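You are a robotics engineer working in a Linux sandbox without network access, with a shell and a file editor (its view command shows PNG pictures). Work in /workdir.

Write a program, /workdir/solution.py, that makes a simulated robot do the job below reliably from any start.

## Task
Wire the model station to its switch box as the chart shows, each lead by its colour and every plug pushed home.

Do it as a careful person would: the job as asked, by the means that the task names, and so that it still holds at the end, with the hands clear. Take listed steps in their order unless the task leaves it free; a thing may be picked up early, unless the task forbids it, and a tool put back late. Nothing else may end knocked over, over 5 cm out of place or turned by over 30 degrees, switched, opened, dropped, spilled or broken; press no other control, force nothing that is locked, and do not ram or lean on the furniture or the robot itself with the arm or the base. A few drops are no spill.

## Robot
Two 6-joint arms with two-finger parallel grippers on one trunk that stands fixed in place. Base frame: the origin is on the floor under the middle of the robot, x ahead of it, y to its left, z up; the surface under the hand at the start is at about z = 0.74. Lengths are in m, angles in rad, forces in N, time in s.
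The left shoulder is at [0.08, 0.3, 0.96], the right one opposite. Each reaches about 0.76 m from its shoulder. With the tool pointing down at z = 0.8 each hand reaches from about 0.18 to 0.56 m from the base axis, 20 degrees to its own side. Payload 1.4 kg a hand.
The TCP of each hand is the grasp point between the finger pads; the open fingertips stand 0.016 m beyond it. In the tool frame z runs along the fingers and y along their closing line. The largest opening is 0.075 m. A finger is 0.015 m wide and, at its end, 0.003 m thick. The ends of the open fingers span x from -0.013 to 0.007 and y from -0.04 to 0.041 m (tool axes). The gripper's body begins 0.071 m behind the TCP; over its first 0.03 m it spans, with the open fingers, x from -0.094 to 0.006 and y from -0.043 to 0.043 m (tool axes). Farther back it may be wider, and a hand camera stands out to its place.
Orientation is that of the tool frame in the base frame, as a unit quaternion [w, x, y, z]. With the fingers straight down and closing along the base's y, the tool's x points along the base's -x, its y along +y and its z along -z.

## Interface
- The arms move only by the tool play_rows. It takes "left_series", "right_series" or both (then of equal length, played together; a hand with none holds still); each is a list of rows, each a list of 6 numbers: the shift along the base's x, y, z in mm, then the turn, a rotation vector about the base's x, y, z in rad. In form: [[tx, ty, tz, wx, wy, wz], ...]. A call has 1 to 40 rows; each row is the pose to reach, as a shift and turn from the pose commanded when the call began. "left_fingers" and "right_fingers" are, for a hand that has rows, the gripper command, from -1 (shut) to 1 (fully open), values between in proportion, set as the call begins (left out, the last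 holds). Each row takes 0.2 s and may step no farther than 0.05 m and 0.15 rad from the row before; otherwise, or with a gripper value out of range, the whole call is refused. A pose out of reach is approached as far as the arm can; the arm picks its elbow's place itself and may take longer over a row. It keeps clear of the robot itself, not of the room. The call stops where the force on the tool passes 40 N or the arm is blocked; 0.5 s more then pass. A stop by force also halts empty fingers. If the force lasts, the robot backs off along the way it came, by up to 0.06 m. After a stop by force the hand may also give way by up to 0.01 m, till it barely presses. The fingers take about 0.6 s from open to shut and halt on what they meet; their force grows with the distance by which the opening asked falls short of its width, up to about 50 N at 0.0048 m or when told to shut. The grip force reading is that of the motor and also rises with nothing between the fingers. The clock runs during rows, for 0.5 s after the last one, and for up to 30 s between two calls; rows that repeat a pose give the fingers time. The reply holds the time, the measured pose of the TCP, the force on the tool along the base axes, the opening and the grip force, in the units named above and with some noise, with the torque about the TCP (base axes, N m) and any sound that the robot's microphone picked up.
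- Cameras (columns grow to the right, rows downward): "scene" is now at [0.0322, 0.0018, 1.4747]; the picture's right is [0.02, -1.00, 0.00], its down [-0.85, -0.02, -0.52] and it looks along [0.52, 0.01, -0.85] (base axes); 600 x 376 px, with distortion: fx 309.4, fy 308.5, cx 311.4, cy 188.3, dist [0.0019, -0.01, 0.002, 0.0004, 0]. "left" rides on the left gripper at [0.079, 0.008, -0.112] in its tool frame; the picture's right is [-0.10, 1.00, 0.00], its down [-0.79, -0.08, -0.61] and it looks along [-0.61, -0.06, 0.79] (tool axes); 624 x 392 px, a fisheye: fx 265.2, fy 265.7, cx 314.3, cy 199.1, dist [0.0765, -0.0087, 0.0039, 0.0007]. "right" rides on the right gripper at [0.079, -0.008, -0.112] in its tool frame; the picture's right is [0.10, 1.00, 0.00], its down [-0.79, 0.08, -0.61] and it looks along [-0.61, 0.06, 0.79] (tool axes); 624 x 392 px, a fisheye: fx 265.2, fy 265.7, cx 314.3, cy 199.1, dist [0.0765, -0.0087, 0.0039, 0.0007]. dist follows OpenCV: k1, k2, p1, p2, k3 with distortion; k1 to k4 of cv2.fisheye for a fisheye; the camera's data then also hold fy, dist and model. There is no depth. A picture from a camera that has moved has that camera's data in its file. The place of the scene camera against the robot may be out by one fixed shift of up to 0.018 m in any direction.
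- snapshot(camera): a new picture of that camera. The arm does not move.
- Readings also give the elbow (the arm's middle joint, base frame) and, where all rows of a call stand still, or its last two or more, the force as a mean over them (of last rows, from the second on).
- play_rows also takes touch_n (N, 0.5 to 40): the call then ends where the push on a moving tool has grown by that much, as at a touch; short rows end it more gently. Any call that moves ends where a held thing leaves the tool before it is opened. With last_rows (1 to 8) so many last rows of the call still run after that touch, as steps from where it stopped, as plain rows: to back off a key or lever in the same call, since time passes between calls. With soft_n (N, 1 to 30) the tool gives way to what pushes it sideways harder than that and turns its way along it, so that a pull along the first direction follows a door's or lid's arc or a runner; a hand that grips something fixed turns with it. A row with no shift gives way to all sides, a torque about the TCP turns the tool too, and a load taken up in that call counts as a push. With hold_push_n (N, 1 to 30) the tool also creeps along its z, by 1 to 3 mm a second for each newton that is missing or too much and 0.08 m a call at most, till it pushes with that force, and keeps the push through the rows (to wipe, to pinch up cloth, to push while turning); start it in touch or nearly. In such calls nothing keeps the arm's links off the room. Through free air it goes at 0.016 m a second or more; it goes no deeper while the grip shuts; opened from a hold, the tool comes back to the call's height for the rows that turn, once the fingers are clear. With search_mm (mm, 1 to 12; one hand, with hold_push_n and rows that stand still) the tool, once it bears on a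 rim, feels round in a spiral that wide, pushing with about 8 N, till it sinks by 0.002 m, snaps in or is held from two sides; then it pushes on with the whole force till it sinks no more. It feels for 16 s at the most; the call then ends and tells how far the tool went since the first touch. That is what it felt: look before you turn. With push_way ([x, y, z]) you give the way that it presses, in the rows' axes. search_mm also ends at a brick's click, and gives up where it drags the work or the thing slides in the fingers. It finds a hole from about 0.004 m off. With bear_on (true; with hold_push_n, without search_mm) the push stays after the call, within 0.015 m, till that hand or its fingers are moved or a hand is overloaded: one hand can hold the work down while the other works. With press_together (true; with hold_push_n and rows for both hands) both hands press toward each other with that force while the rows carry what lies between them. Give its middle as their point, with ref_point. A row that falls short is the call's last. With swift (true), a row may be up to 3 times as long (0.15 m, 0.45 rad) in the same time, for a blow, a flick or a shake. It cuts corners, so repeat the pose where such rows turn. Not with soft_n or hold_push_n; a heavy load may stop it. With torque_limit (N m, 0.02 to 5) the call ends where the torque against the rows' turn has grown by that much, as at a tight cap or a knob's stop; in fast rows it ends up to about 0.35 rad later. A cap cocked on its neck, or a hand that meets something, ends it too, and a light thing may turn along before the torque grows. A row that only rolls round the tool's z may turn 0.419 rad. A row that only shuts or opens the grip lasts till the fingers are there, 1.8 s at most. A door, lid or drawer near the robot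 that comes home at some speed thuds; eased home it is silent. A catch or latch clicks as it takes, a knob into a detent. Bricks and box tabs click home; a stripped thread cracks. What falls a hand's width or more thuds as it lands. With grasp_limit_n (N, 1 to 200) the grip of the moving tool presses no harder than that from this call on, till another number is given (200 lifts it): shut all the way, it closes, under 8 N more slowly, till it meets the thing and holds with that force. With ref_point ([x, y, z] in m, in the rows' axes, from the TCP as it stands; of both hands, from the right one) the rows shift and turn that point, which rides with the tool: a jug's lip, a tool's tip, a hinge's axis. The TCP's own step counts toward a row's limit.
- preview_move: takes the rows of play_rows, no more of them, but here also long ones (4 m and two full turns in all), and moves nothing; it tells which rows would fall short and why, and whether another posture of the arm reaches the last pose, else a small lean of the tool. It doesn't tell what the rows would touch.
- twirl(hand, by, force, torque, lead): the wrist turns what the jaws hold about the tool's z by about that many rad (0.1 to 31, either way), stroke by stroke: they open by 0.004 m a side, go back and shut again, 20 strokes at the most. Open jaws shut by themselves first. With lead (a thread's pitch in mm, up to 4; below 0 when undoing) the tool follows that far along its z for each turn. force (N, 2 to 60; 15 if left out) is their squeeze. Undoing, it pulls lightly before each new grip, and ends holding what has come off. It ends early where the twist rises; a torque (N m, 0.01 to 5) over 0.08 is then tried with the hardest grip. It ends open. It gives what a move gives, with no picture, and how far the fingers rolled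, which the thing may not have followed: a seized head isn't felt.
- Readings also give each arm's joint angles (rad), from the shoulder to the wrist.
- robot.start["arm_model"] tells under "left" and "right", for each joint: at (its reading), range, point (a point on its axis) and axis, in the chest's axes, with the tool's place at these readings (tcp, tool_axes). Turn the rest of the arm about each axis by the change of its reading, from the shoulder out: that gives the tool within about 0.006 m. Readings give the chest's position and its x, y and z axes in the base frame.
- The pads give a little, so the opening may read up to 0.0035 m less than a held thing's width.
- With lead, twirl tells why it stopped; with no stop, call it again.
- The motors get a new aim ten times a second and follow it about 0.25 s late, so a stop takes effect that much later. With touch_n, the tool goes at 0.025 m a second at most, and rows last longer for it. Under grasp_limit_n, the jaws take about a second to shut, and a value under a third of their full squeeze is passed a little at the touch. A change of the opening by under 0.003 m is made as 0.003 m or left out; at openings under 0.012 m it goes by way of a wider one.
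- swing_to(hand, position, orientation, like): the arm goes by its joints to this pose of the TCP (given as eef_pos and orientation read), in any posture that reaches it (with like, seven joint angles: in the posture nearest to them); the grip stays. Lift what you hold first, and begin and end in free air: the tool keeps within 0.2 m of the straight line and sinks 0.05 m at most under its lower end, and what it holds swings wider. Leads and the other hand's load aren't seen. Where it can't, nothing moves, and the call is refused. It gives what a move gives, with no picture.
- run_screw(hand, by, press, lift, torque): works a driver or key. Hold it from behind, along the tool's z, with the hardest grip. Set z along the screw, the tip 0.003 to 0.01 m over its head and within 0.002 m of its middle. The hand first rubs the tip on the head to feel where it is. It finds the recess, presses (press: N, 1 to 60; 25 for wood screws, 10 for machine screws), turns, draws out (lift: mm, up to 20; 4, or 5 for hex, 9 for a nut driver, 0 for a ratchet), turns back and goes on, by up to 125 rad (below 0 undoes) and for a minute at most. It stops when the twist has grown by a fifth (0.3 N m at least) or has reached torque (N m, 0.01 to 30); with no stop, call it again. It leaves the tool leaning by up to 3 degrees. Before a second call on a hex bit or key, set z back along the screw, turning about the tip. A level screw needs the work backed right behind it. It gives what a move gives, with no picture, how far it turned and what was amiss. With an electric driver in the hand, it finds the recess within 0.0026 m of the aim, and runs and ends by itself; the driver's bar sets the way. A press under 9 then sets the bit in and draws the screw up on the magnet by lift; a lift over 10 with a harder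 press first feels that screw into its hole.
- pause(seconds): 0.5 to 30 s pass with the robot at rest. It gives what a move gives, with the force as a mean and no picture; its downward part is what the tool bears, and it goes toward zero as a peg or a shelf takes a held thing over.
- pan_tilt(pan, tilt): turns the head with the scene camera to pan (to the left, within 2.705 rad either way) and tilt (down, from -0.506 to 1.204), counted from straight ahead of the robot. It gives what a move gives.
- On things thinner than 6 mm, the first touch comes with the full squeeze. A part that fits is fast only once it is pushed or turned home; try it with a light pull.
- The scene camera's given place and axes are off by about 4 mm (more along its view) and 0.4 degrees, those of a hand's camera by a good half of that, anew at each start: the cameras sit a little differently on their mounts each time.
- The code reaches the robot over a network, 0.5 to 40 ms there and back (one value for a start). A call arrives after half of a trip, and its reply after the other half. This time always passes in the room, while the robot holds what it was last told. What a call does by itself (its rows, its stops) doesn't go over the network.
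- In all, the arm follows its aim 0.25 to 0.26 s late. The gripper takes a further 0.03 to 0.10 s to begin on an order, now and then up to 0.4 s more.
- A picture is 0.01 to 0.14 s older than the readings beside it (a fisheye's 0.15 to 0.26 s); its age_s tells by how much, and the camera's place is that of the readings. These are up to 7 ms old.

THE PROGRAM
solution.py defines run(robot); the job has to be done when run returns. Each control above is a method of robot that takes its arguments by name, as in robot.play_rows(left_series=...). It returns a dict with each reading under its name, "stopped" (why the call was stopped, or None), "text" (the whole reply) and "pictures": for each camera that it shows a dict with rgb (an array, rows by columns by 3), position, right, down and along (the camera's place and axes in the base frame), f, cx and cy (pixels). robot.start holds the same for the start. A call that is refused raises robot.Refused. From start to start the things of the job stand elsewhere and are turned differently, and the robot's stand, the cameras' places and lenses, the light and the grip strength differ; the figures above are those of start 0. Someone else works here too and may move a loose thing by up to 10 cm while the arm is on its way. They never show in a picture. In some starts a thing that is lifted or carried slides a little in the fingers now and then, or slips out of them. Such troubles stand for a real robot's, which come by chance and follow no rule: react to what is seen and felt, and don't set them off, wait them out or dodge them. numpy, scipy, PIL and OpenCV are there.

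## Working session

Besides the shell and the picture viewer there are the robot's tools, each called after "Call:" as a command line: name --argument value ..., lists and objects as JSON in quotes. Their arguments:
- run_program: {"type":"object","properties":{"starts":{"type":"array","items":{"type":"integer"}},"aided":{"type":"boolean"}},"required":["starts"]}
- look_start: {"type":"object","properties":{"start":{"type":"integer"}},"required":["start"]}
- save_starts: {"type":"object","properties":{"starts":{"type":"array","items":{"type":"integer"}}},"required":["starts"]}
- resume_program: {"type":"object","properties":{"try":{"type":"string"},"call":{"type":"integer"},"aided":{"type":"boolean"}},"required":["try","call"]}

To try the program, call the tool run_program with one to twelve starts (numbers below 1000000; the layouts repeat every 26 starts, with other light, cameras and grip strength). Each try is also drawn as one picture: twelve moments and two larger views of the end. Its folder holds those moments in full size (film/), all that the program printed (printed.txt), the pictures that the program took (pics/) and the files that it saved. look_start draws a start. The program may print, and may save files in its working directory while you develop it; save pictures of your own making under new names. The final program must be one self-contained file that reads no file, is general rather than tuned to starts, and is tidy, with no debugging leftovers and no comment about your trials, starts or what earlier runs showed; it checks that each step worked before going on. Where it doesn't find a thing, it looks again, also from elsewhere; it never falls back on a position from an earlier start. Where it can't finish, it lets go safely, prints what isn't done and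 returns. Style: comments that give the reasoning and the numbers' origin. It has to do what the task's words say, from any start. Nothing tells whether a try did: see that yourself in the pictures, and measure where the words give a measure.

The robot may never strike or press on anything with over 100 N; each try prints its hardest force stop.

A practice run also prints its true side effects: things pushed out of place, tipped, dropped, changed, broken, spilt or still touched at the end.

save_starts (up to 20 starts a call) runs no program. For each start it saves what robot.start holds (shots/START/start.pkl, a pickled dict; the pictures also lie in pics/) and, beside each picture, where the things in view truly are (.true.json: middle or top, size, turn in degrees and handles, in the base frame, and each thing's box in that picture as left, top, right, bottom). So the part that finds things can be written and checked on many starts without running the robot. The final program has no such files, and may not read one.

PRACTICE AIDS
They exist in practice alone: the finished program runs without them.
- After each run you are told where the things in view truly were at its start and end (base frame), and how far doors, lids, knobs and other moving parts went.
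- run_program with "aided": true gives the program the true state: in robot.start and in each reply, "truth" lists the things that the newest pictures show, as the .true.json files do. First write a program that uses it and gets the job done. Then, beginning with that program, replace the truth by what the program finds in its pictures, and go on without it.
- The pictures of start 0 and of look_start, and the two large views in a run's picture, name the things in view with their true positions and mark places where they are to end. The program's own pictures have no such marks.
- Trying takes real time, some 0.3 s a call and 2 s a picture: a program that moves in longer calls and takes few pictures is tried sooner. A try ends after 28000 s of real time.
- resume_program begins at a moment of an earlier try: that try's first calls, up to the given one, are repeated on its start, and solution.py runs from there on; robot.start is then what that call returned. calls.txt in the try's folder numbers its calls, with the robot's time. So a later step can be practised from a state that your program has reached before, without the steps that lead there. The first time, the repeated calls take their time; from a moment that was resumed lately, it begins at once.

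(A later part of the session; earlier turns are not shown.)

View /workdir/v/a.png

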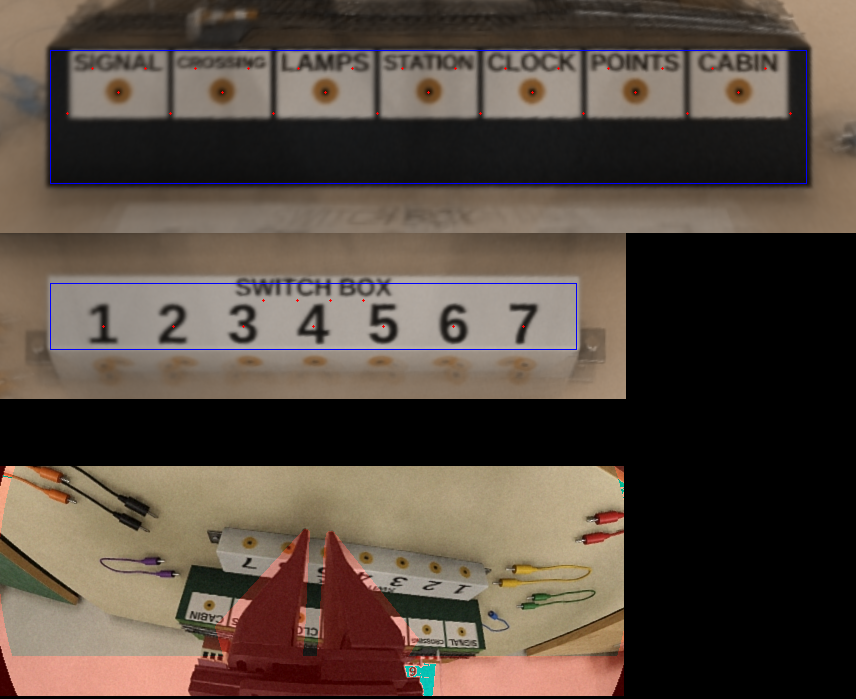

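View /workdir/v/b.png

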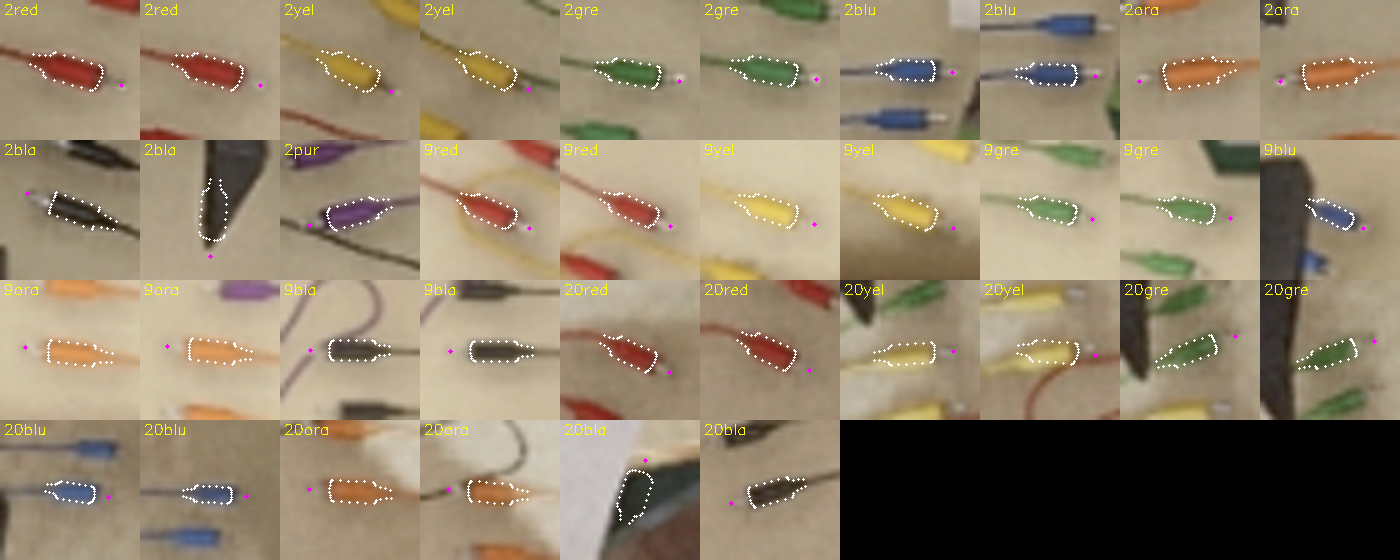

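```bash
cd /workdir && ls && cat src/a_geom.py src/b_arm.py
```

```text
cal.pkl
dev.py
devlib.py
mont.py
pics
runs
shots
solution.py
src
start0
t1.py
t10.py
t11.py
t12.py
t13.py
t14.py
t2.py
t3.py
t4.py
t5.py
t6.py
t7.py
t8.py
t9.py
v
import cv2
import numpy as np

TABLE = 0.74
UP = np.array([0.0, 0.0, 1.0])
rad = np.radians


# ---------------------------------------------------------------- geometry

def unit(v):
    v = np.asarray(v, float)
    return v / np.linalg.norm(v, axis=-1, keepdims=True)


def rotm(vector):
    return cv2.Rodrigues(np.array(vector, float).reshape(3, 1))[0]


def rotv(matrix):
    return cv2.Rodrigues(np.array(matrix, float))[0].ravel()


def squared_up(columns):
    """The rotation nearest to three rounded axes."""
    u, _, vt = np.linalg.svd(np.array(columns, float).T)
    return u @ vt


def wrap(angle):
    return (angle + np.pi) % (2 * np.pi) - np.pi


def heading(yaw, pitch=0.0):
    yaw, pitch = np.broadcast_arrays(yaw, pitch)
    return np.stack([np.cos(yaw) * np.cos(pitch), np.sin(yaw) * np.cos(pitch), np.sin(pitch)], -1)


def tool_axes(yaw, tilt, lean=0.0):
    """Fingers down, tilted toward the heading yaw and then leant about that heading."""
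    return rotm([0, 0, yaw]) @ rotm([lean, 0, 0]) @ rotm([0, -tilt, 0]) @ np.diag([-1.0, 1.0, -1.0])


def lattice(origin, across, down, nx, ny):
    return origin + np.arange(nx)[None, :, None] * across + np.arange(ny)[:, None, None] * down


def likeness(a, b):
    """Normalised correlation of two patches."""
    a, b = (x.reshape(-1, x.shape[2] if x.ndim == 3 else 1) for x in (a, b))
    a, b = a - a.mean(0), b - b.mean(0)
    return float((a * b).sum() / np.sqrt((a * a).sum() * (b * b).sum() + 1e-9))


def vertex(three):
    """Offset of a parabola's top from the middle one of three samples."""
    bend = 2 * three[1] - three[0] - three[2]
    return 0.5 * (three[2] - three[0]) / bend if bend > 1e-9 else 0.0


class View:
    """A picture with its camera model; p and R are the camera's place and axes."""

    def __init__(self, picture):
        self.rgb = np.asarray(picture["rgb"], np.float32)
        # Red and blue are enough to tell gold, white, green and black apart.
        self.tone = np.ascontiguousarray(self.rgb[..., ::2])
        self.given_p = np.array(picture["position"], float)
        self.given_R = squared_up([picture["right"], picture["down"], picture["along"]])
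        self.p, self.R = self.given_p, self.given_R
        self.f = np.array([picture["f"], picture.get("fy", picture["f"])])
        self.c = np.array([picture["cx"], picture["cy"]])
        self.k = np.array(picture.get("dist", np.zeros(5)), float)
        self.fisheye = picture.get("model") == "fisheye"
        self.free = np.ones(self.rgb.shape[:2], np.uint8)  # pixels that the robot does not cover
        if self.fisheye:
            rows, cols = np.indices(self.free.shape)
            self.free[np.hypot(cols - self.c[0], rows - self.c[1]) > 1.19 * self.f[0]] = 0  # black beyond the lens
        self.maps = {}

    def project(self, points):
        x, y, z = np.moveaxis((np.asarray(points, float) - self.p) @ self.R, -1, 0)
        k = self.k
        if self.fisheye:
            r = np.hypot(x, y) + 1e-12
            t = np.minimum(np.arctan2(r, z), 1.6)
            t2 = t * t
            s = t * (1 + t2 * (k[0] + t2 * (k[1] + t2 * (k[2] + t2 * k[3])))) / r
            return np.stack([x * s, y * s], -1) * self.f + self.c
        z = np.maximum(z, 0.6 * np.hypot(x, y) + 1e-9)  # the lens model folds back far outside the picture
        x, y = x / z, y / z
        r2 = x * x + y * y
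        s = 1 + r2 * (k[0] + r2 * (k[1] + r2 * k[4]))
        return np.stack([x * s + 2 * k[2] * x * y + k[3] * (r2 + 2 * x * x),
                         y * s + k[2] * (r2 + 2 * y * y) + 2 * k[3] * x * y], -1) * self.f + self.c

    @staticmethod
    def pick(image, uv):
        uv = np.asarray(uv, np.float32)
        grid = uv.reshape(-1, uv.shape[-2] if uv.ndim > 2 else 1, 2)
        values = cv2.remap(image, grid, None, cv2.INTER_LINEAR)
        return values.reshape(uv.shape[:-1] + image.shape[2:])

    def sample(self, image, points):
        return self.pick(image, self.project(points))

    def sees(self, points):
        return self.sample(self.free, points) > 0

    def cover(self, corners, margin):
        """Marks the outline of a convex solid, grown by margin pixels, as hidden."""
        hull = cv2.convexHull(np.round(self.project(corners)).astype(np.int32))
        cv2.fillConvexPoly(self.free, hull, 0)
        if margin:
            cv2.polylines(self.free, [hull], True, 0, 2 * margin)


# ---------------------------------------------------------------- arms

JOINTS = [0, 1, 3, 4, 5, 6]  # the model's third joint is a dummy
# N m/rad: the slope of the torque reading over the lag behind the command, pressing on a fixed thing.
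STIFFNESS = np.array([80.0, 80.0, 80.0, 10.0, 10.0, 10.0])
# rad: how far friction lets each joint rest short of its command.
DEAD_BAND = np.array([0.003, 0.006, 0.005, 0.005, 0.005, 0.004])
# Corners of one finger in the tool frame: x, thickness, z (measured in side views).
FINGER = np.array([[0.0065, 0.002, 0.013], [-0.004, 0.002, 0.013], [0.007, 0.007, -0.008],
                   [-0.021, 0.007, -0.008], [0.008, 0.030, -0.058], [-0.064, 0.030, -0.058]])


class Chain:
    """Kinematics of one arm."""

    def __init__(self, model, chest):
        self.at = np.array(model["at"])[JOINTS]
        self.low, self.high = np.array(model["range"])[JOINTS].T
        self.points = np.array(model["point"])[JOINTS] + chest
        self.axes = unit(np.array(model["axis"])[JOINTS])
        self.tcp = np.array(model["tcp"]) + chest
        self.tool = squared_up(model["tool_axes"])

    def frames(self, q):
        """The tool's place and axes, and a point on and the direction of each joint's axis."""
        R, t, points, axes = np.eye(3), np.zeros(3), [], []
        for point, axis, angle in zip(self.points, self.axes, q - self.at):
            points.append(R @ point + t)
            axes.append(R @ axis)
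            R = R @ rotm(axis * angle)
            t = points[-1] - R @ point
        return R @ self.tcp + t, R @ self.tool, np.array(points), np.array(axes)

    def pose(self, q):
        return self.frames(q)[:2]

    def jacobian(self, q, at):
        _, _, points, axes = self.frames(q)
        return np.vstack([np.cross(axes, at - points).T, axes.T])

    def weight_torques(self, q):
        """Gravity's torque on each joint, for a rough guess of the links' masses (kg)."""
        p, R, points, axes = self.frames(q)
        links = [(1.0, points[1:3].mean(0)), (0.9, points[2:4].mean(0)), (0.4, points[3:5].mean(0)),
                 (0.4, points[5]), (0.7, p - 0.12 * R[:, 2])]
        torques = np.zeros(6)
        for n, (mass, middle) in enumerate(links, 2):
            torques[:n] += (np.cross(middle - points[:n], -9.8 * mass * UP) * axes[:n]).sum(1)
        return torques

    def solve(self, p, R, q=None):
        """Joint angles for a tool pose, elbow up, whatever the joints' limits; None if out of reach."""
        if q is None:
            swing = np.arctan2(*(p - 0.24 * R[:, 2] - self.points[0])[1::-1])
            roll = wrap(np.arctan2(-R[0, 1], R[1, 1]) - swing)
            q = np.array([swing * self.axes[0, 2], 0.6, 1.4, 0.6, 1.57, -roll * self.axes[0, 2]])
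        for _ in range(25):
            at, turned, points, axes = self.frames(q)
            miss = np.r_[p - at, 0.2 * rotv(R @ turned.T)]  # 0.2 m, the hand's length, weighs turn against shift
            if np.abs(miss).max() < 3e-5:
                return q
            J = np.vstack([np.cross(axes, at - points).T, 0.2 * axes.T])
            step = np.linalg.solve(J.T @ J + 2e-5 * np.eye(6), J.T @ miss)
            q = q + step * min(1.0, 0.5 / np.abs(step).max())
            q[2] = max(q[2], 0.05)
        return None

    def room(self, q):
        """rad left to the nearest joint limit; an elbow under 0.3 rad counts as stretched out."""
        return min((q - self.low).min(), (self.high - q).min(), q[2] - 0.3)


class Arm:
    """Moves one arm in terms of where its hand truly is."""

    # Unknowns per arm and their spread: joint zeros (rad), sag (rad per N m), camera mount (m, rad).
    MEAN = np.r_[np.zeros(6), 0, 0.002, 0, 0.009, 0.006, 0, np.zeros(6)]
    SPREAD = np.r_[[0.03] * 6, 1e-5, 0.002, 0.002, 0.01, 0.01, 0.01, [0.0025] * 3, [0.004] * 3]

    def __init__(self, robot, side):
        self.robot, self.side = robot, side
        self.sign = 1 if side == "left" else -1
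        self.chain = Chain(robot.start["arm_model"][side], np.array(robot.start["chest position"]))
        self.errors = self.MEAN.copy()
        self.rest = (np.zeros(3), np.eye(3))  # what the newest picture showed beyond the model
        self.read(robot.start)
        self.command = self.q.copy()
        self.opening = self.gap

    def read(self, reply):
        w, *xyz = unit(reply[self.side + "_orientation"])
        R = rotm(unit(xyz) * 2 * np.arctan2(np.linalg.norm(xyz), w))
        # The pose reads finer than the joint angles do.
        rough = np.array(reply[self.side + "_joint angles"])[JOINTS]
        fine = self.chain.solve(np.array(reply[self.side + "_eef_pos"]), R, rough)
        self.q = rough if fine is None else fine
        self.gap = reply[self.side + "_finger_gap"]
        self.force = np.array(reply[self.side + "_force"])
        self.reply = reply

    def offsets(self, q):
        return self.errors[:6] + self.errors[6:12] * self.chain.weight_torques(q)

    def pose(self, q=None):
        q = self.q if q is None else q
        p, R = self.chain.pose(q + self.offsets(q))
        shift, turn = self.rest
        return turn @ p + shift, turn @ R

    def angles(self, p, R, near=None):
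        """Motor angles that truly bring the tool to this pose, or None."""
        shift, turn = self.rest
        q = self.chain.solve(turn.T @ (p - shift), turn.T @ R, near)
        return None if q is None else q - self.offsets(q - self.errors[:6])

    def room(self, p, R):
        q = self.angles(p, R)
        return -1.0 if q is None else self.chain.room(q)

    def bracing(self, q, force, at):
        """How far the command must lead the joints for the hand to exert just this force at a point."""
        return self.chain.jacobian(q, at)[:3].T @ force / STIFFNESS

    def play(self, commands, opening=None, step=0.04, hold=1, **options):
        """Runs the joints through these commands, step m a row at most. False if the robot stopped it."""
        path, last = [], self.command
        for q in commands:
            n = 1
            while True:
                qs = [last + (q - last) * k / n for k in range(n + 1)]
                poses = [self.chain.pose(x) for x in qs]
                # 0.13 rad leaves a margin to the 0.15 rad that a row may turn.
                excess = max(max(np.linalg.norm(b[0] - a[0]) / step, np.linalg.norm(rotv(b[1] @ a[1].T)) / 0.13)
                             for a, b in zip(poses, poses[1:]))
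                if excess <= 1:
                    break
                n = int(np.ceil(n * excess))
            path += list(zip(qs[1:], poses[1:]))
            last = q
        path += path[-1:] * hold
        if opening is not None:
            self.opening = opening
            options[self.side + "_fingers"] = float(np.clip(2 * opening / 0.075 - 1, -1, 1))
        while path:
            p0, R0 = self.chain.pose(self.command)
            # Rotation vectors stay unambiguous while a call turns by well under half a turn.
            count = next((k for k, (_, (_, R)) in enumerate(path[:40]) if np.trace(R @ R0.T) < -0.5), 40)
            part, path = path[:count], path[count:]
            rows = [np.r_[1000 * (p - p0), rotv(R @ R0.T)].round(5).tolist() for _, (p, R) in part]
            self.read(self.robot.play_rows(**{self.side + "_series": rows}, **options))
            TRACE(self, part[-1][0])
            if self.reply["stopped"]:
                self.command = self.q.copy()
                return False
            self.command = part[-1][0]
        return True

    def go(self, poses, **options):
        """Moves through tool poses on straight lines."""
        p0, R0 = self.pose()
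        q, commands = self.q, []
        for p, R in poses:
            end = self.angles(p, R)
            if end is None:
                return False
            n = int(np.ceil(np.linalg.norm(p - p0) / 0.04))
            start, turn = q, rotv(R @ R0.T)
            for k in np.arange(1, n) / n:
                # The turn follows the joints, so that the wrist goes round the way it can.
                between = start + (end - start) * k
                q = self.angles(p0 + (p - p0) * k, self.pose(between)[1], between)
                commands.append(between if q is None or self.chain.room(q) < 0 else q)
            commands.append(end)
            q, p0, R0 = end, p, R
        return self.play(commands, **options)

    def settle(self, p, R, within=0.0007, tries=6, **options):
        """Creeps up on a pose against the joints' friction; returns the miss that is left."""
        goal = self.angles(p, R, self.q)
        if goal is None:
            return 1.0
        for _ in range(tries):
            if np.linalg.norm(self.pose()[0] - p) < within:
                break
            miss, lead = goal - self.q, self.command - self.q
            way = np.sign(miss)
            # A joint that has to move gets the dead band on top; the others are left unloaded.
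            lead = np.where(np.abs(miss) > 0.0008, way * np.clip(way * lead, 0.7 * DEAD_BAND, 3 * DEAD_BAND), 0.5 * lead)
            self.play([goal + lead], **options)
        return np.linalg.norm(self.pose()[0] - p)

    def fingers(self, pose=None, gap=None):
        """The corners of both fingers in the base frame."""
        p, R = pose or self.pose()
        half = (self.gap if gap is None else gap) / 2
        corners = np.vstack([FINGER * [1, 0, 1], FINGER]) + [0, half, 0]
        return [(corners * [1, s, 1]) @ R.T + p for s in (1, -1)]

    def place(self, view):
        """Puts a picture's camera where the model of the arm's errors says it is."""
        p0, R0 = self.chain.pose(self.q)
        p, R = self.pose()
        view.p = p + R @ (R0.T @ (view.given_p - p0) + self.errors[12:15])
        view.R = R @ rotm(self.errors[15:]) @ R0.T @ view.given_R

    def sensitivity(self, view):
        """Shift and turn of the camera for a change in each unknown."""
        J = self.chain.jacobian(self.q + self.offsets(self.q), view.p)
        return np.hstack([J, J * self.chain.weight_torques(self.q), np.kron(np.eye(2), self.pose()[1])])

    def snapshot(self):
        view = View(self.robot.snapshot(camera=self.side)["pictures"][self.side])
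        self.place(view)
        for finger in self.fingers():
            view.cover(finger, 2)
        view.free[int(0.74 * len(view.free)):] = 0  # the gripper's body fills the bottom of the picture
        return view
```

```bash
cd /workdir && cat src/c_rig.py src/d_plug.py && cat devlib.py mont.py
```

```text
# ---------------------------------------------------------------- station and switch box

CELL = 0.0006  # m a pixel in straightened faces: about what a hand's camera resolves when close


class Unit:
    """The station or the box. pose is x, y and yaw of the foot of its front's middle; local x leads into it."""

    def __init__(self, pitch, socket_z, width, height, depth):
        self.pitch, self.socket_z = pitch, socket_z
        self.width, self.height, self.depth = width, height, depth
        self.pose = np.zeros(3)

    def world(self, local, pose=None):
        x, y, yaw = self.pose if pose is None else pose
        return np.asarray(local, float) @ rotm(yaw * UP).T + [x, y, TABLE]

    def local(self, points):
        return (np.asarray(points, float) - [*self.pose[:2], TABLE]) @ rotm(self.pose[2] * UP)

    def socket(self, k):
        """Socket k, counted from the left and from 0."""
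        return self.world([0, (3 - k) * self.pitch, self.socket_z])

    def distance(self, points):
        """Of points from the unit's block."""
        half = np.array([self.depth, self.width, self.height]) / 2
        return np.linalg.norm(np.maximum(np.abs(self.local(points) - half * [1, 0, 1]) - half, 0), axis=-1)


class Face:
    """A unit's front or top as a straightened picture, with marks that can be found again."""

    RIM = 50   # cells around the face
    HALF = 15  # a mark is a patch of 19 mm, enough for a socket's ring

    def __init__(self, owner, top=False):
        self.owner = owner
        rim = self.RIM * CELL
        self.across = np.array([0, -CELL, 0])
        if top:
            self.normal, self.down, tall = UP, np.array([-CELL, 0, 0]), owner.depth
            self.origin = np.array([owner.depth + rim, owner.width / 2 + rim, owner.height])
        else:
            self.normal, self.down, tall = np.array([-1.0, 0, 0]), -CELL * UP, owner.height
            self.origin = np.array([0, owner.width / 2 + rim, owner.height + rim])
        self.points = lattice(self.origin, self.across, self.down,
                              int(owner.width / CELL) + 2 * self.RIM, int(tall / CELL) + 2 * self.RIM)
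        self.texture, self.marks = None, []
        self.total, self.weights = 0.0, 1e-9

    def cell(self, local):
        return tuple(int(round((local - self.origin) @ way / CELL ** 2)) for way in (self.across, self.down))

    def sketch(self, labels):
        """Draws a front from its measures: 14.6 mm gold rings, on the station in 59 by 40 mm white labels."""
        owner = self.owner
        y, z = self.points[..., 1], self.points[..., 2]
        dy, dz = (y / owner.pitch + 0.5) % 1 * owner.pitch - owner.pitch / 2, z - owner.socket_z
        beyond = np.abs(y) > 3.5 * owner.pitch
        layers = [(np.minimum(owner.width / 2 - np.abs(y), z), (0.15, 0.15) if labels else (0.85, 0.85))]
        if labels:
            layers += [(np.minimum(0.0295 - np.abs(dy), 0.0198 - np.abs(dz - 0.0047)) - beyond, (1, 1)),
                       (np.minimum(0.026 - np.abs(dy), 0.005 - np.abs(dz - 0.0175)) - beyond, (0.65, 0.65))]
        layers += [(0.0073 - np.hypot(dy, dz) - beyond, (0.8, 0.25)),
                   (0.0022 - np.hypot(dy, dz) - beyond, (0.15, 0.15))]
        image = np.full(y.shape + (2,), (0.9, 0.75))  # the table's tone
        for depth, tone in layers:
            image += np.clip(depth / CELL + 0.5, 0, 1)[..., None] * (tone - image)
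        self.texture = cv2.GaussianBlur(image.astype(np.float32), (0, 0), 1.5)
        self.marks = [self.cell([0, k * owner.pitch, owner.socket_z]) for k in range(-3, 4)]
        if labels:
            self.marks += [self.cell([0, (k + 0.5) * owner.pitch, owner.socket_z - 0.013]) for k in range(-4, 4)]

    def gather(self, view):
        """Adds a tracked picture to the face's mean picture; near and square views count most."""
        points = self.owner.world(self.points)
        rays = self.owner.local(view.p) - self.points
        weight = view.sees(points) * (np.maximum(rays @ self.normal, 0) / (rays ** 2).sum(-1) ** 1.25) ** 3
        weight = cv2.GaussianBlur(cv2.erode(weight, np.ones((15, 15))), (0, 0), 3)[..., None]
        self.total, self.weights = self.total + weight * view.sample(view.tone, points), self.weights + weight

    def learn(self, marks):
        """Adds marks in the lettering, so that the face can be tracked when plugs hide its rings."""
        self.texture = (self.total / self.weights).astype(np.float32)
        self.marks = self.marks + [self.cell(mark) for mark in marks]

    def matches(self, view, reach):
        """Looks for each mark within reach (m) of where it should be: (unit, place on it, pixel)."""
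        if not self.marks:
            return []
        h, r = self.HALF, int(reach / CELL)
        cols, rows = np.array(self.marks).T
        places = self.points[rows, cols]
        facing = unit(self.owner.local(view.p) - places) @ self.normal > 0.22
        found = []
        for i, j, place, ok in zip(cols, rows, places, facing & view.sees(self.owner.world(places))):
            if not ok:
                continue
            corner = place - (h + r) * (self.across + self.down)
            side = 2 * (h + r) + 1
            patch = view.sample(view.tone, self.owner.world(lattice(corner, self.across, self.down, side, side)))
            fit = cv2.matchTemplate(patch, self.texture[j - h:j + h + 1, i - h:i + h + 1], cv2.TM_CCOEFF_NORMED)
            _, score, _, (a, b) = cv2.minMaxLoc(fit)
            if score > 0.78 and 0 < a < 2 * r and 0 < b < 2 * r:
                seen = (place + (a - r + vertex(fit[b, a - 1:a + 2])) * self.across
                        + (b - r + vertex(fit[b - 1:b + 2, a])) * self.down)
                found.append((self.owner, place, view.project(self.owner.world(seen))))
        return found

    def slide(self, view, pose, sideways, upward):
        """Slides the whole face in its plane over a picture: the best likeness and its shift."""
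        k = 4
        cut = np.s_[self.RIM:-self.RIM + 12:k, self.RIM - 12:-self.RIM + 12:k]
        model = np.ascontiguousarray(cv2.GaussianBlur(self.texture, (0, 0), 2.5)[cut])
        nx, ny = int(sideways / CELL / k), int(upward / CELL / k)
        corner = self.points[cut][0, 0] - k * (nx * self.across + ny * self.down)
        points = lattice(corner, k * self.across, k * self.down, model.shape[1] + 2 * nx, model.shape[0] + 2 * ny)
        fit = cv2.matchTemplate(view.sample(view.tone, self.owner.world(points, pose)), model, cv2.TM_CCOEFF_NORMED)
        _, score, _, (a, b) = cv2.minMaxLoc(fit)
        return score, k * ((a - nx) * self.across + (b - ny) * self.down)


class Rig:
    """Station and box, which are screwed down and so also serve to calibrate the arms.

    One Kalman filter holds their poses and both arms' errors; every picture that shows them improves it.
    """

    GAP = 0.105  # from the box's front to the station's, as built; refined by the filter
    # What the model of an arm leaves unexplained in one picture (m, rad).
    UNEXPLAINED = np.array([0.0007] * 3 + [0.0025] * 3)

    def __init__(self, arms):
        self.arms = arms
        self.station = Unit(pitch=0.062, socket_z=0.055, width=0.454, height=0.080, depth=0.13)
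        self.box = Unit(pitch=0.042, socket_z=0.0155, width=0.316, height=0.031, depth=0.04)
        self.front, self.box_front, self.box_top = Face(self.station), Face(self.box), Face(self.box, top=True)
        self.front.sketch(labels=True)
        self.box_front.sketch(labels=False)
        # The scene camera places both to 15 mm and 1 degree, and much better against each other.
        both, each = np.diag([0.015, 0.015, 0.02]) ** 2, np.diag([0.002, 0.002, 0.005]) ** 2
        self.information = np.diag(np.r_[np.ones(6), Arm.SPREAD, Arm.SPREAD] ** -2.0)
        self.information[:6, :6] = np.linalg.inv(np.block([[both + each, both], [both, both + each]]))

    @property
    def state(self):
        return np.r_[self.station.pose, self.box.pose, self.arms[0].errors, self.arms[1].errors]

    @state.setter
    def state(self, x):
        self.station.pose, self.box.pose, self.arms[0].errors, self.arms[1].errors = np.split(x.copy(), [3, 6, 24])

    def locate(self, view):
        """The station's pose in a scene picture, coarse to fine, and how well it fits."""
        best, pose = -1.0, np.array([0.52, 0.0, 0.0])
        for depth, turn, count, sideways in ((0.20, 0.4, (41, 11), 0.3), (0.008, 0.05, (9, 11), 0.015)):
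            start = pose
            for dx in np.linspace(-depth, depth, count[0]):
                for yaw in np.linspace(-turn, turn, count[1]):
                    trial = start + [dx, 0, yaw]
                    score, shift = self.front.slide(view, trial, sideways, 0)
                    if score > best:
                        best, pose = score, np.r_[self.station.world(shift, trial)[:2], trial[2]]
        return pose, best

    def set(self, pose):
        self.station.pose = pose.copy()
        self.box.pose = np.r_[self.station.world([-self.GAP, 0, 0])[:2], pose[2]]

    def lock(self, arm, view):
        """First contact of an uncalibrated camera, which may be 6 degrees off, with the rig."""
        middle, start = self.station.socket(3), view.R
        ray, guesses = unit(middle - view.p), []
        # The labels repeat, so the best fit may be one label out: keep a guess for each side as well.
        for aside in (-0.04, 0, 0.04):
            pose = np.r_[self.station.world([0, aside, 0])[:2], self.station.pose[2]]
            for roll in rad([-5, -2.5, 0, 2.5, 5]):
                view.R = rotm(ray * roll) @ start
                score, shift = self.front.slide(view, pose, 0.022, 0.055)
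                seen = unit(self.station.world(self.station.local(middle) + shift, pose) - view.p)
                guesses.append((score, rotm(np.cross(seen, ray)) @ view.R))
        for _, R in sorted(guesses, key=lambda guess: -guess[0])[:6]:
            view.R = R
            # 18 of the 22 sketched marks fit only if both rows are matched the right way.
            if self.track(arm, view, (0.012, 0.006, 0.003), least=18):
                return True
        return False

    def track(self, arm, view, reaches=(0.007, 0.003), least=7):
        """Corrects the camera's pose and the filter by the marks in a picture. False if too few fit."""
        before, rest = self.state, arm.rest
        for reach in reaches:
            found = [m for face in (self.front, self.box_front, self.box_top) for m in face.matches(view, reach)]
            if len(found) < 7:
                break
            information, misses = self.adjust(arm, view, found, before)
        else:
            view.fit = (int((misses < 1.2).sum()), len(found), float(np.median(misses)))  # DEV
            if (misses < 1.2).sum() >= max(least, 0.6 * len(found)):
                self.information = information
                return True
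        self.state, arm.rest = before, rest
        arm.place(view)
        return False

    def adjust(self, arm, view, found, before):
        """Gauss-Newton on the filter's state and this picture's own six unknowns, deaf to wrong matches."""
        n = len(before)
        prior = np.zeros((n + 6, n + 6))
        prior[:n, :n], prior[n:, n:] = self.information, np.diag(self.UNEXPLAINED ** -2)
        pixels = np.array([m[2] for m in found])
        first = 6 + 18 * self.arms.index(arm)
        change = np.zeros(n + 6)
        for scale in (30, 8, 3, 1.5, 0.8, 0.6, 0.6, None):
            self.state = before + change[:n]
            arm.rest = (np.zeros(3), np.eye(3))
            arm.place(view)
            turn = rotm(change[n + 3:])
            arm.rest = (view.p + change[n:n + 3] - turn @ view.p, turn)
            arm.place(view)
            points = np.array([owner.world(place) for owner, place, _ in found])
            at = view.project(points)
            misses = np.linalg.norm(pixels - at, axis=1)
            if scale is None:
                break
            slope = np.stack([(view.project(points + 1e-5 * e) - at) / 1e-5 for e in np.eye(3)], -1)
            H = np.zeros((len(found), 2, n + 6))
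            H[..., n:] = np.concatenate([-slope, np.cross(slope, (points - view.p)[:, None])], -1)
            H[..., first:first + 18] = H[..., n:] @ arm.sensitivity(view)
            for row, point, gradient, (owner, _, _) in zip(H, points, slope, found):
                k = 0 if owner is self.station else 3
                row[:, k:k + 2] = gradient[:, :2]
                row[:, k + 2] = gradient @ np.cross(UP, point - owner.world([0, 0, 0]))
            # Marks match to about 0.4 pixels.
            weights = np.repeat(1 / (1 + (misses / scale) ** 2), 2) / 0.4 ** 2
            H = H.reshape(-1, n + 6)
            total = prior + H.T * weights @ H
            change += np.linalg.solve(total, H.T * weights @ (pixels - at).ravel() - prior @ change)
        return total[:n, :n] - total[:n, n:] @ np.linalg.solve(total[n:, n:], total[n:, :n]), misses

    def learn(self):
        station, box = self.station, self.box
        self.front.learn([[0, k * station.pitch + dy, station.socket_z + 0.0145]
                                 for k in range(-3, 4) for dy in (-0.016, 0.016)])
        self.box_top.learn([[0.0145, k * box.pitch, box.height] for k in range(-3, 4)]
                           + [[0.03, dy, box.height] for dy in (-0.03, -0.01, 0.01, 0.03)])


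# ---------------------------------------------------------------- plugs

PIN, BODY, CONE, RADIUS = 0.014, 0.024, 0.012, 0.006  # a plug's parts, measured in close pictures
LYING = TABLE + RADIUS
# Each lead's colour as a share of the table's, which cancels the light's and the camera's cast.
COLOURS = {"red": (0.85, 0.27, 0.26), "yellow": (1.11, 1.03, 0.47), "green": (0.40, 0.70, 0.42),
           "blue": (0.35, 0.56, 1.12), "orange": (1.07, 0.67, 0.34), "black": (0.2, 0.2, 0.2),
           "purple": (0.68, 0.42, 1.15)}
CHROMA = np.array([[1, -1, 0], [1, 1, -2]]) / np.sqrt([[2], [6]])


def table_colour(view, rig):
    """The bare table's colour: the commonest one on the top around the box."""
    points = rig.box.world(lattice(np.array([-0.14, -0.45, 0]), np.array([0, 0.006, 0]), np.array([0.006, 0, 0]), 150, 55))
    seen = view.sample(view.rgb, points)[view.sees(points)]
    seen = seen[(seen[:, 0] > 0.6 * np.percentile(seen[:, 0], 80)) & (seen[:, 2] < 0.9 * seen[:, 0])] if len(seen) else seen
    return np.median(seen, 0) if len(seen) > 100 else None


def colour_map(view, colour):
    """How much each pixel looks like a lead of this colour, from 0 to about 1."""
    if colour not in view.maps:
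        rgb = cv2.GaussianBlur(view.rgb, (0, 0), 0.6) / view.table
        chroma, light = rgb @ CHROMA.T, rgb.mean(-1)
        strength = np.linalg.norm(chroma, axis=-1)
        if colour == "black":
            share = np.clip((0.75 - rgb.max(-1)) / 0.5, 0, 1) * np.clip(2 - strength / 0.07, 0, 1)
        else:
            own = CHROMA @ COLOURS[colour]
            off = wrap(np.arctan2(chroma[..., 1], chroma[..., 0]) - np.arctan2(own[1], own[0]))
            # Red, orange and yellow lie 26 degrees of hue apart, blue and purple 35; green stands alone.
            width = rad({"green": 32, "blue": 19, "purple": 19}.get(colour, 14))
            full = np.linalg.norm(own) / (np.mean(COLOURS[colour]) + 0.5)
            share = strength / (light + 0.5) / full
            if colour in ("blue", "purple"):
                share = (share - 0.35) / 0.65  # against the beige table, white is a pale blue
            share = np.clip(share, 0, 1) * np.exp(-(off / width) ** 4)
        view.maps[colour] = share.astype(np.float32)
    return view.maps[colour]


class Plug:
    """nose is the middle of the body's front, axis points along the pin."""

    def __init__(self, nose, axis, score=0.0):
        self.nose, self.axis, self.score = np.array(nose, float), unit(axis), score

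    @property
    def yaw(self):
        return np.arctan2(self.axis[1], self.axis[0])

    def at(self, ahead):
        return self.nose + np.multiply.outer(ahead, self.axis)

    @property
    def middle(self):
        return self.at(-BODY / 2)

    def moved(self, p, R):
        return Plug(R @ self.nose + p, R @ self.axis, self.score)

    def seen_from(self, p, R):
        return Plug(R.T @ (self.nose - p), R.T @ self.axis, self.score)


def outline(view, noses, axes):
    """Points on the outlines of plugs as a camera sees them, the outward directions there, and which show."""
    rays = unit(noses - axes * BODY / 2 - view.p)
    cos = (rays * axes).sum(-1)[:, None]
    side = unit(np.cross(axes, rays))
    ahead = unit(axes - cos * rays)
    cos, sin = np.abs(cos), np.sqrt(1 - cos ** 2)
    # Rows of: place along the axis, radius, angle round the rim (0 is the front's middle).
    rims = np.array([(s, RADIUS, a) for s in np.linspace(-BODY, 0, 6) for a in (90, -90)]
                    + [(0, RADIUS * 1.0, a) for a in (-65, -45, -28, -10, 10, 28, 45, 65)]
                    + [(-BODY, RADIUS, a) for a in (115, -115, 135, -135, 152, -152)]
                    + [(-BODY - f * CONE, 0.004 - 0.002 * f, a) for f in (0.35, 0.6, 0.85) for a in (90, -90)])
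    along, radius, angle = rims[:, 0], rims[:, 1], rad(rims[:, 2])
    across, forward = radius * np.sin(angle), radius * np.cos(angle) * cos
    points = (noses[:, None] + along[:, None] * axes[:, None] + across[:, None] * side[:, None]
              + forward[..., None] * ahead[:, None])
    square = np.abs(np.cos(angle)) < 0.01
    out = unit((np.where(square, 1, cos + 0.15) * np.sin(angle))[..., None] * side[:, None]
               + np.cos(angle)[:, None] * ahead[:, None])
    # The cone hides the middle of the rear rim, unless the rim hides the cone.
    behind = (-BODY - along) * sin - forward
    shows = np.where(along < -BODY, behind > RADIUS * cos * 0.9,
                     (along > -BODY) | square | (np.abs(across) > 0.0042) | (RADIUS * cos > 0.6 * CONE * sin))
    return points, out, shows


def outline_scores(view, colour, noses, axes, blur, shows=None):
    """How well each pose has the colour just inside its outline and not just outside it."""
    share = colour_map(view, colour)
    points, out, showing = outline(view, noses, axes)
    step = np.minimum(blur * np.linalg.norm(noses - view.p, axis=1) / view.f[0], 0.7 * RADIUS)[:, None, None]
    inner, outer = view.project(points - step * out), view.project(points + step * out)
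    counts = (showing if shows is None else shows).astype(float)
    inside, outside = view.pick(share, inner), view.pick(share, outer)
    if colour == "black":  # a finger next to a black plug says nothing either way
        covered = 1 - view.pick(view.free, outer)
        outside = np.where(covered, 0.5 * inside, outside)
        inside = np.where(view.pick(view.free, inner), inside, 0.5 * inside + 0.5 * outside - 0.25 * (1 - covered))
    core = view.sample(share, noses[:, None] + np.linspace(-BODY, 0, 7)[1:-1, None] * axes[:, None]).mean(1)
    return 0.8 * ((inside - outside) * counts).sum(1) / counts.sum(1) + 0.2 * core


def fit_plug(view, colour, guess, search, trust=None):
    """Fits a plug's pose to a picture by sampling poses and closing in on the best ones.

    search and trust are spreads about the guess: along, sideways, up (m), yaw, pitch (rad). The first is where to
    look; the second what is known beforehand, which settles what one picture cannot show, such as the distance.
    """
    random = np.random.default_rng(0)
    search = np.array(search, float)
    trust = search * 4 if trust is None else np.array(trust, float)
    side = unit(np.cross(UP, guess.axis))
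    frame = np.array([guess.axis, side, np.cross(guess.axis, side)])

    def poses(x):
        axes = heading(x[:, 3], x[:, 4]) @ frame
        return guess.middle + x[:, :3] @ frame + axes * BODY / 2, axes

    mean, spread, shows = np.zeros(5), np.diag(search ** 2), None
    for blur, count in ((4, 1500), (3, 600), (2.5, 400), (2, 300)) + ((1.4, 300),) * 5:
        x = np.vstack([mean, mean + random.standard_normal((count, 5)) @ np.linalg.cholesky(spread + 1e-14 * np.eye(5)).T])
        if blur < 2 and shows is None:
            shows = outline(view, *poses(x[:1]))[2].repeat(count + 1, 0)
        scores = outline_scores(view, colour, *poses(x), blur, shows)
        best = x[np.argsort(0.01 * ((x / trust) ** 2).sum(1) - scores)[:24]]
        mean, spread = best.mean(0), 2 * np.cov(best.T) + 0.02 * np.diag(np.diag(spread))
    nose, axis = poses(mean[None])
    return Plug(nose[0], axis[0], float(outline_scores(view, colour, nose, axis, 2.5)[0]))


def spot_plugs(view, colour, corner, size, level=LYING, keep=None):
    """Rough places of plugs that lie at a level within a rectangle, best first."""
    cell, half = 0.002, 14
    points = lattice(np.r_[corner, level], np.array([cell, 0, 0]), np.array([0, cell, 0]), *(np.array(size) / cell).astype(int))
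    share = view.sample(colour_map(view, colour), points)
    share[~view.sees(points)] = 0.4 if colour == "black" else 0
    x, y = np.meshgrid(*[np.arange(-half, half + 1) * cell] * 2)
    yaws = rad(np.arange(0, 180, 15))
    fits = []
    for yaw in yaws:
        along, across = np.abs(x * np.cos(yaw) + y * np.sin(yaw)), np.abs(y * np.cos(yaw) - x * np.sin(yaw))
        body = (along < BODY / 2) & (across < RADIUS - 0.001)
        flanks = (along < BODY / 2 + 0.004) & (across > RADIUS + 0.002) & (across < RADIUS + 0.007)
        ends = (along > BODY / 2 + 0.006) & (along < BODY / 2 + 0.012) & (across < RADIUS + 0.002)
        kernel = body / body.sum() - 0.7 * flanks / flanks.sum() - 0.3 * ends / ends.sum()
        fits.append(cv2.filter2D(share, -1, kernel.astype(np.float32)))
    best = np.max(fits, 0) * view.sees(points) * (1 if keep is None else keep(points))
    peaks = np.argwhere((best > 0.25) & (best == cv2.dilate(best.astype(np.float64), np.ones((9, 9)))))
    plugs = []
    for j, i in sorted(peaks, key=lambda peak: -best[tuple(peak)])[:5]:
        axis = heading(yaws[np.argmax([fit[j, i] for fit in fits])])
        both = [fit_plug(view, colour, Plug(points[j, i] + way * BODY / 2, way), (0.003, 0.002, 1e-4, 0.15, 1e-3))
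                for way in (axis, -axis)]
        plugs.append(max(both, key=lambda plug: plug.score + 0.3 * cord_evidence(view, colour, plug)))
    return sorted(plugs, key=lambda plug: -plug.score)


def cord_evidence(view, colour, plug):
    """Colour behind a plug, where its cone and cord must be, less colour where its bare pin must be."""
    share = colour_map(view, colour)
    beyond = np.linspace(0.006, 0.018, 7)
    return float(view.sample(share, plug.at(-BODY - beyond)).mean() - view.sample(share, plug.at(beyond)).mean())

def draw_plug(im,view,plug,col=(255,255,255),s=1,off=(0,0)):
    pts,out,sh=outline(view,plug.nose[None],plug.axis[None])
    for uv in view.project(pts[0][sh[0]]): cv2.circle(im,tuple(np.round((uv-off+.5)*s-.5).astype(int)),1,col,-1)
    uv=view.project(plug.at(PIN)); cv2.circle(im,tuple(np.round((uv-off+.5)*s-.5).astype(int)),2,(255,0,255),-1)
def crop_plug(view,plug,s=4,h=40,extra=()):
    c=np.round(view.project(plug.middle)).astype(int)-h
    im=cv2.copyMakeBorder((255*(view.rgb[...,::-1]/255)**.75).astype(np.uint8),400,400,400,400,0)
    c=np.clip(c,-390,[600,380])
    im=cv2.resize(im[c[1]+400:c[1]+400+2*h,c[0]+400:c[0]+400+2*h],None,fx=s,fy=s,interpolation=cv2.INTER_CUBIC)
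    draw_plug(im,view,plug,s=s,off=c)
    for e in extra: cv2.circle(im,tuple(np.round((view.project(e)-c+.5)*s-.5).astype(int)),2,(0,255,255),-1)
    return im[::-1,::-1].copy() if view.fisheye else im
import sys, cv2, numpy as np
def mont(files, out, cols=2, scale=1.0, crop=None, labels=None):
    ims=[]
    for i,f in enumerate(files):
        im=cv2.imread(f) if isinstance(f,str) else f
        if crop: im=im[crop[1]:crop[3],crop[0]:crop[2]]
        if scale!=1: im=cv2.resize(im,None,fx=scale,fy=scale,interpolation=cv2.INTER_CUBIC if scale>1 else cv2.INTER_AREA)
        im=im.copy()
        if labels: cv2.putText(im,str(labels[i]),(3,14),0,0.5,(0,255,255),1)
        ims.append(im)
    h=max(i.shape[0] for i in ims); w=max(i.shape[1] for i in ims)
    rows=(len(ims)+cols-1)//cols
    M=np.zeros((rows*h,cols*w,3),np.uint8)
    for k,im in enumerate(ims):
        M[k//cols*h:k//cols*h+im.shape[0],k%cols*w:k%cols*w+im.shape[1]]=im
    cv2.imwrite(out,M)
```

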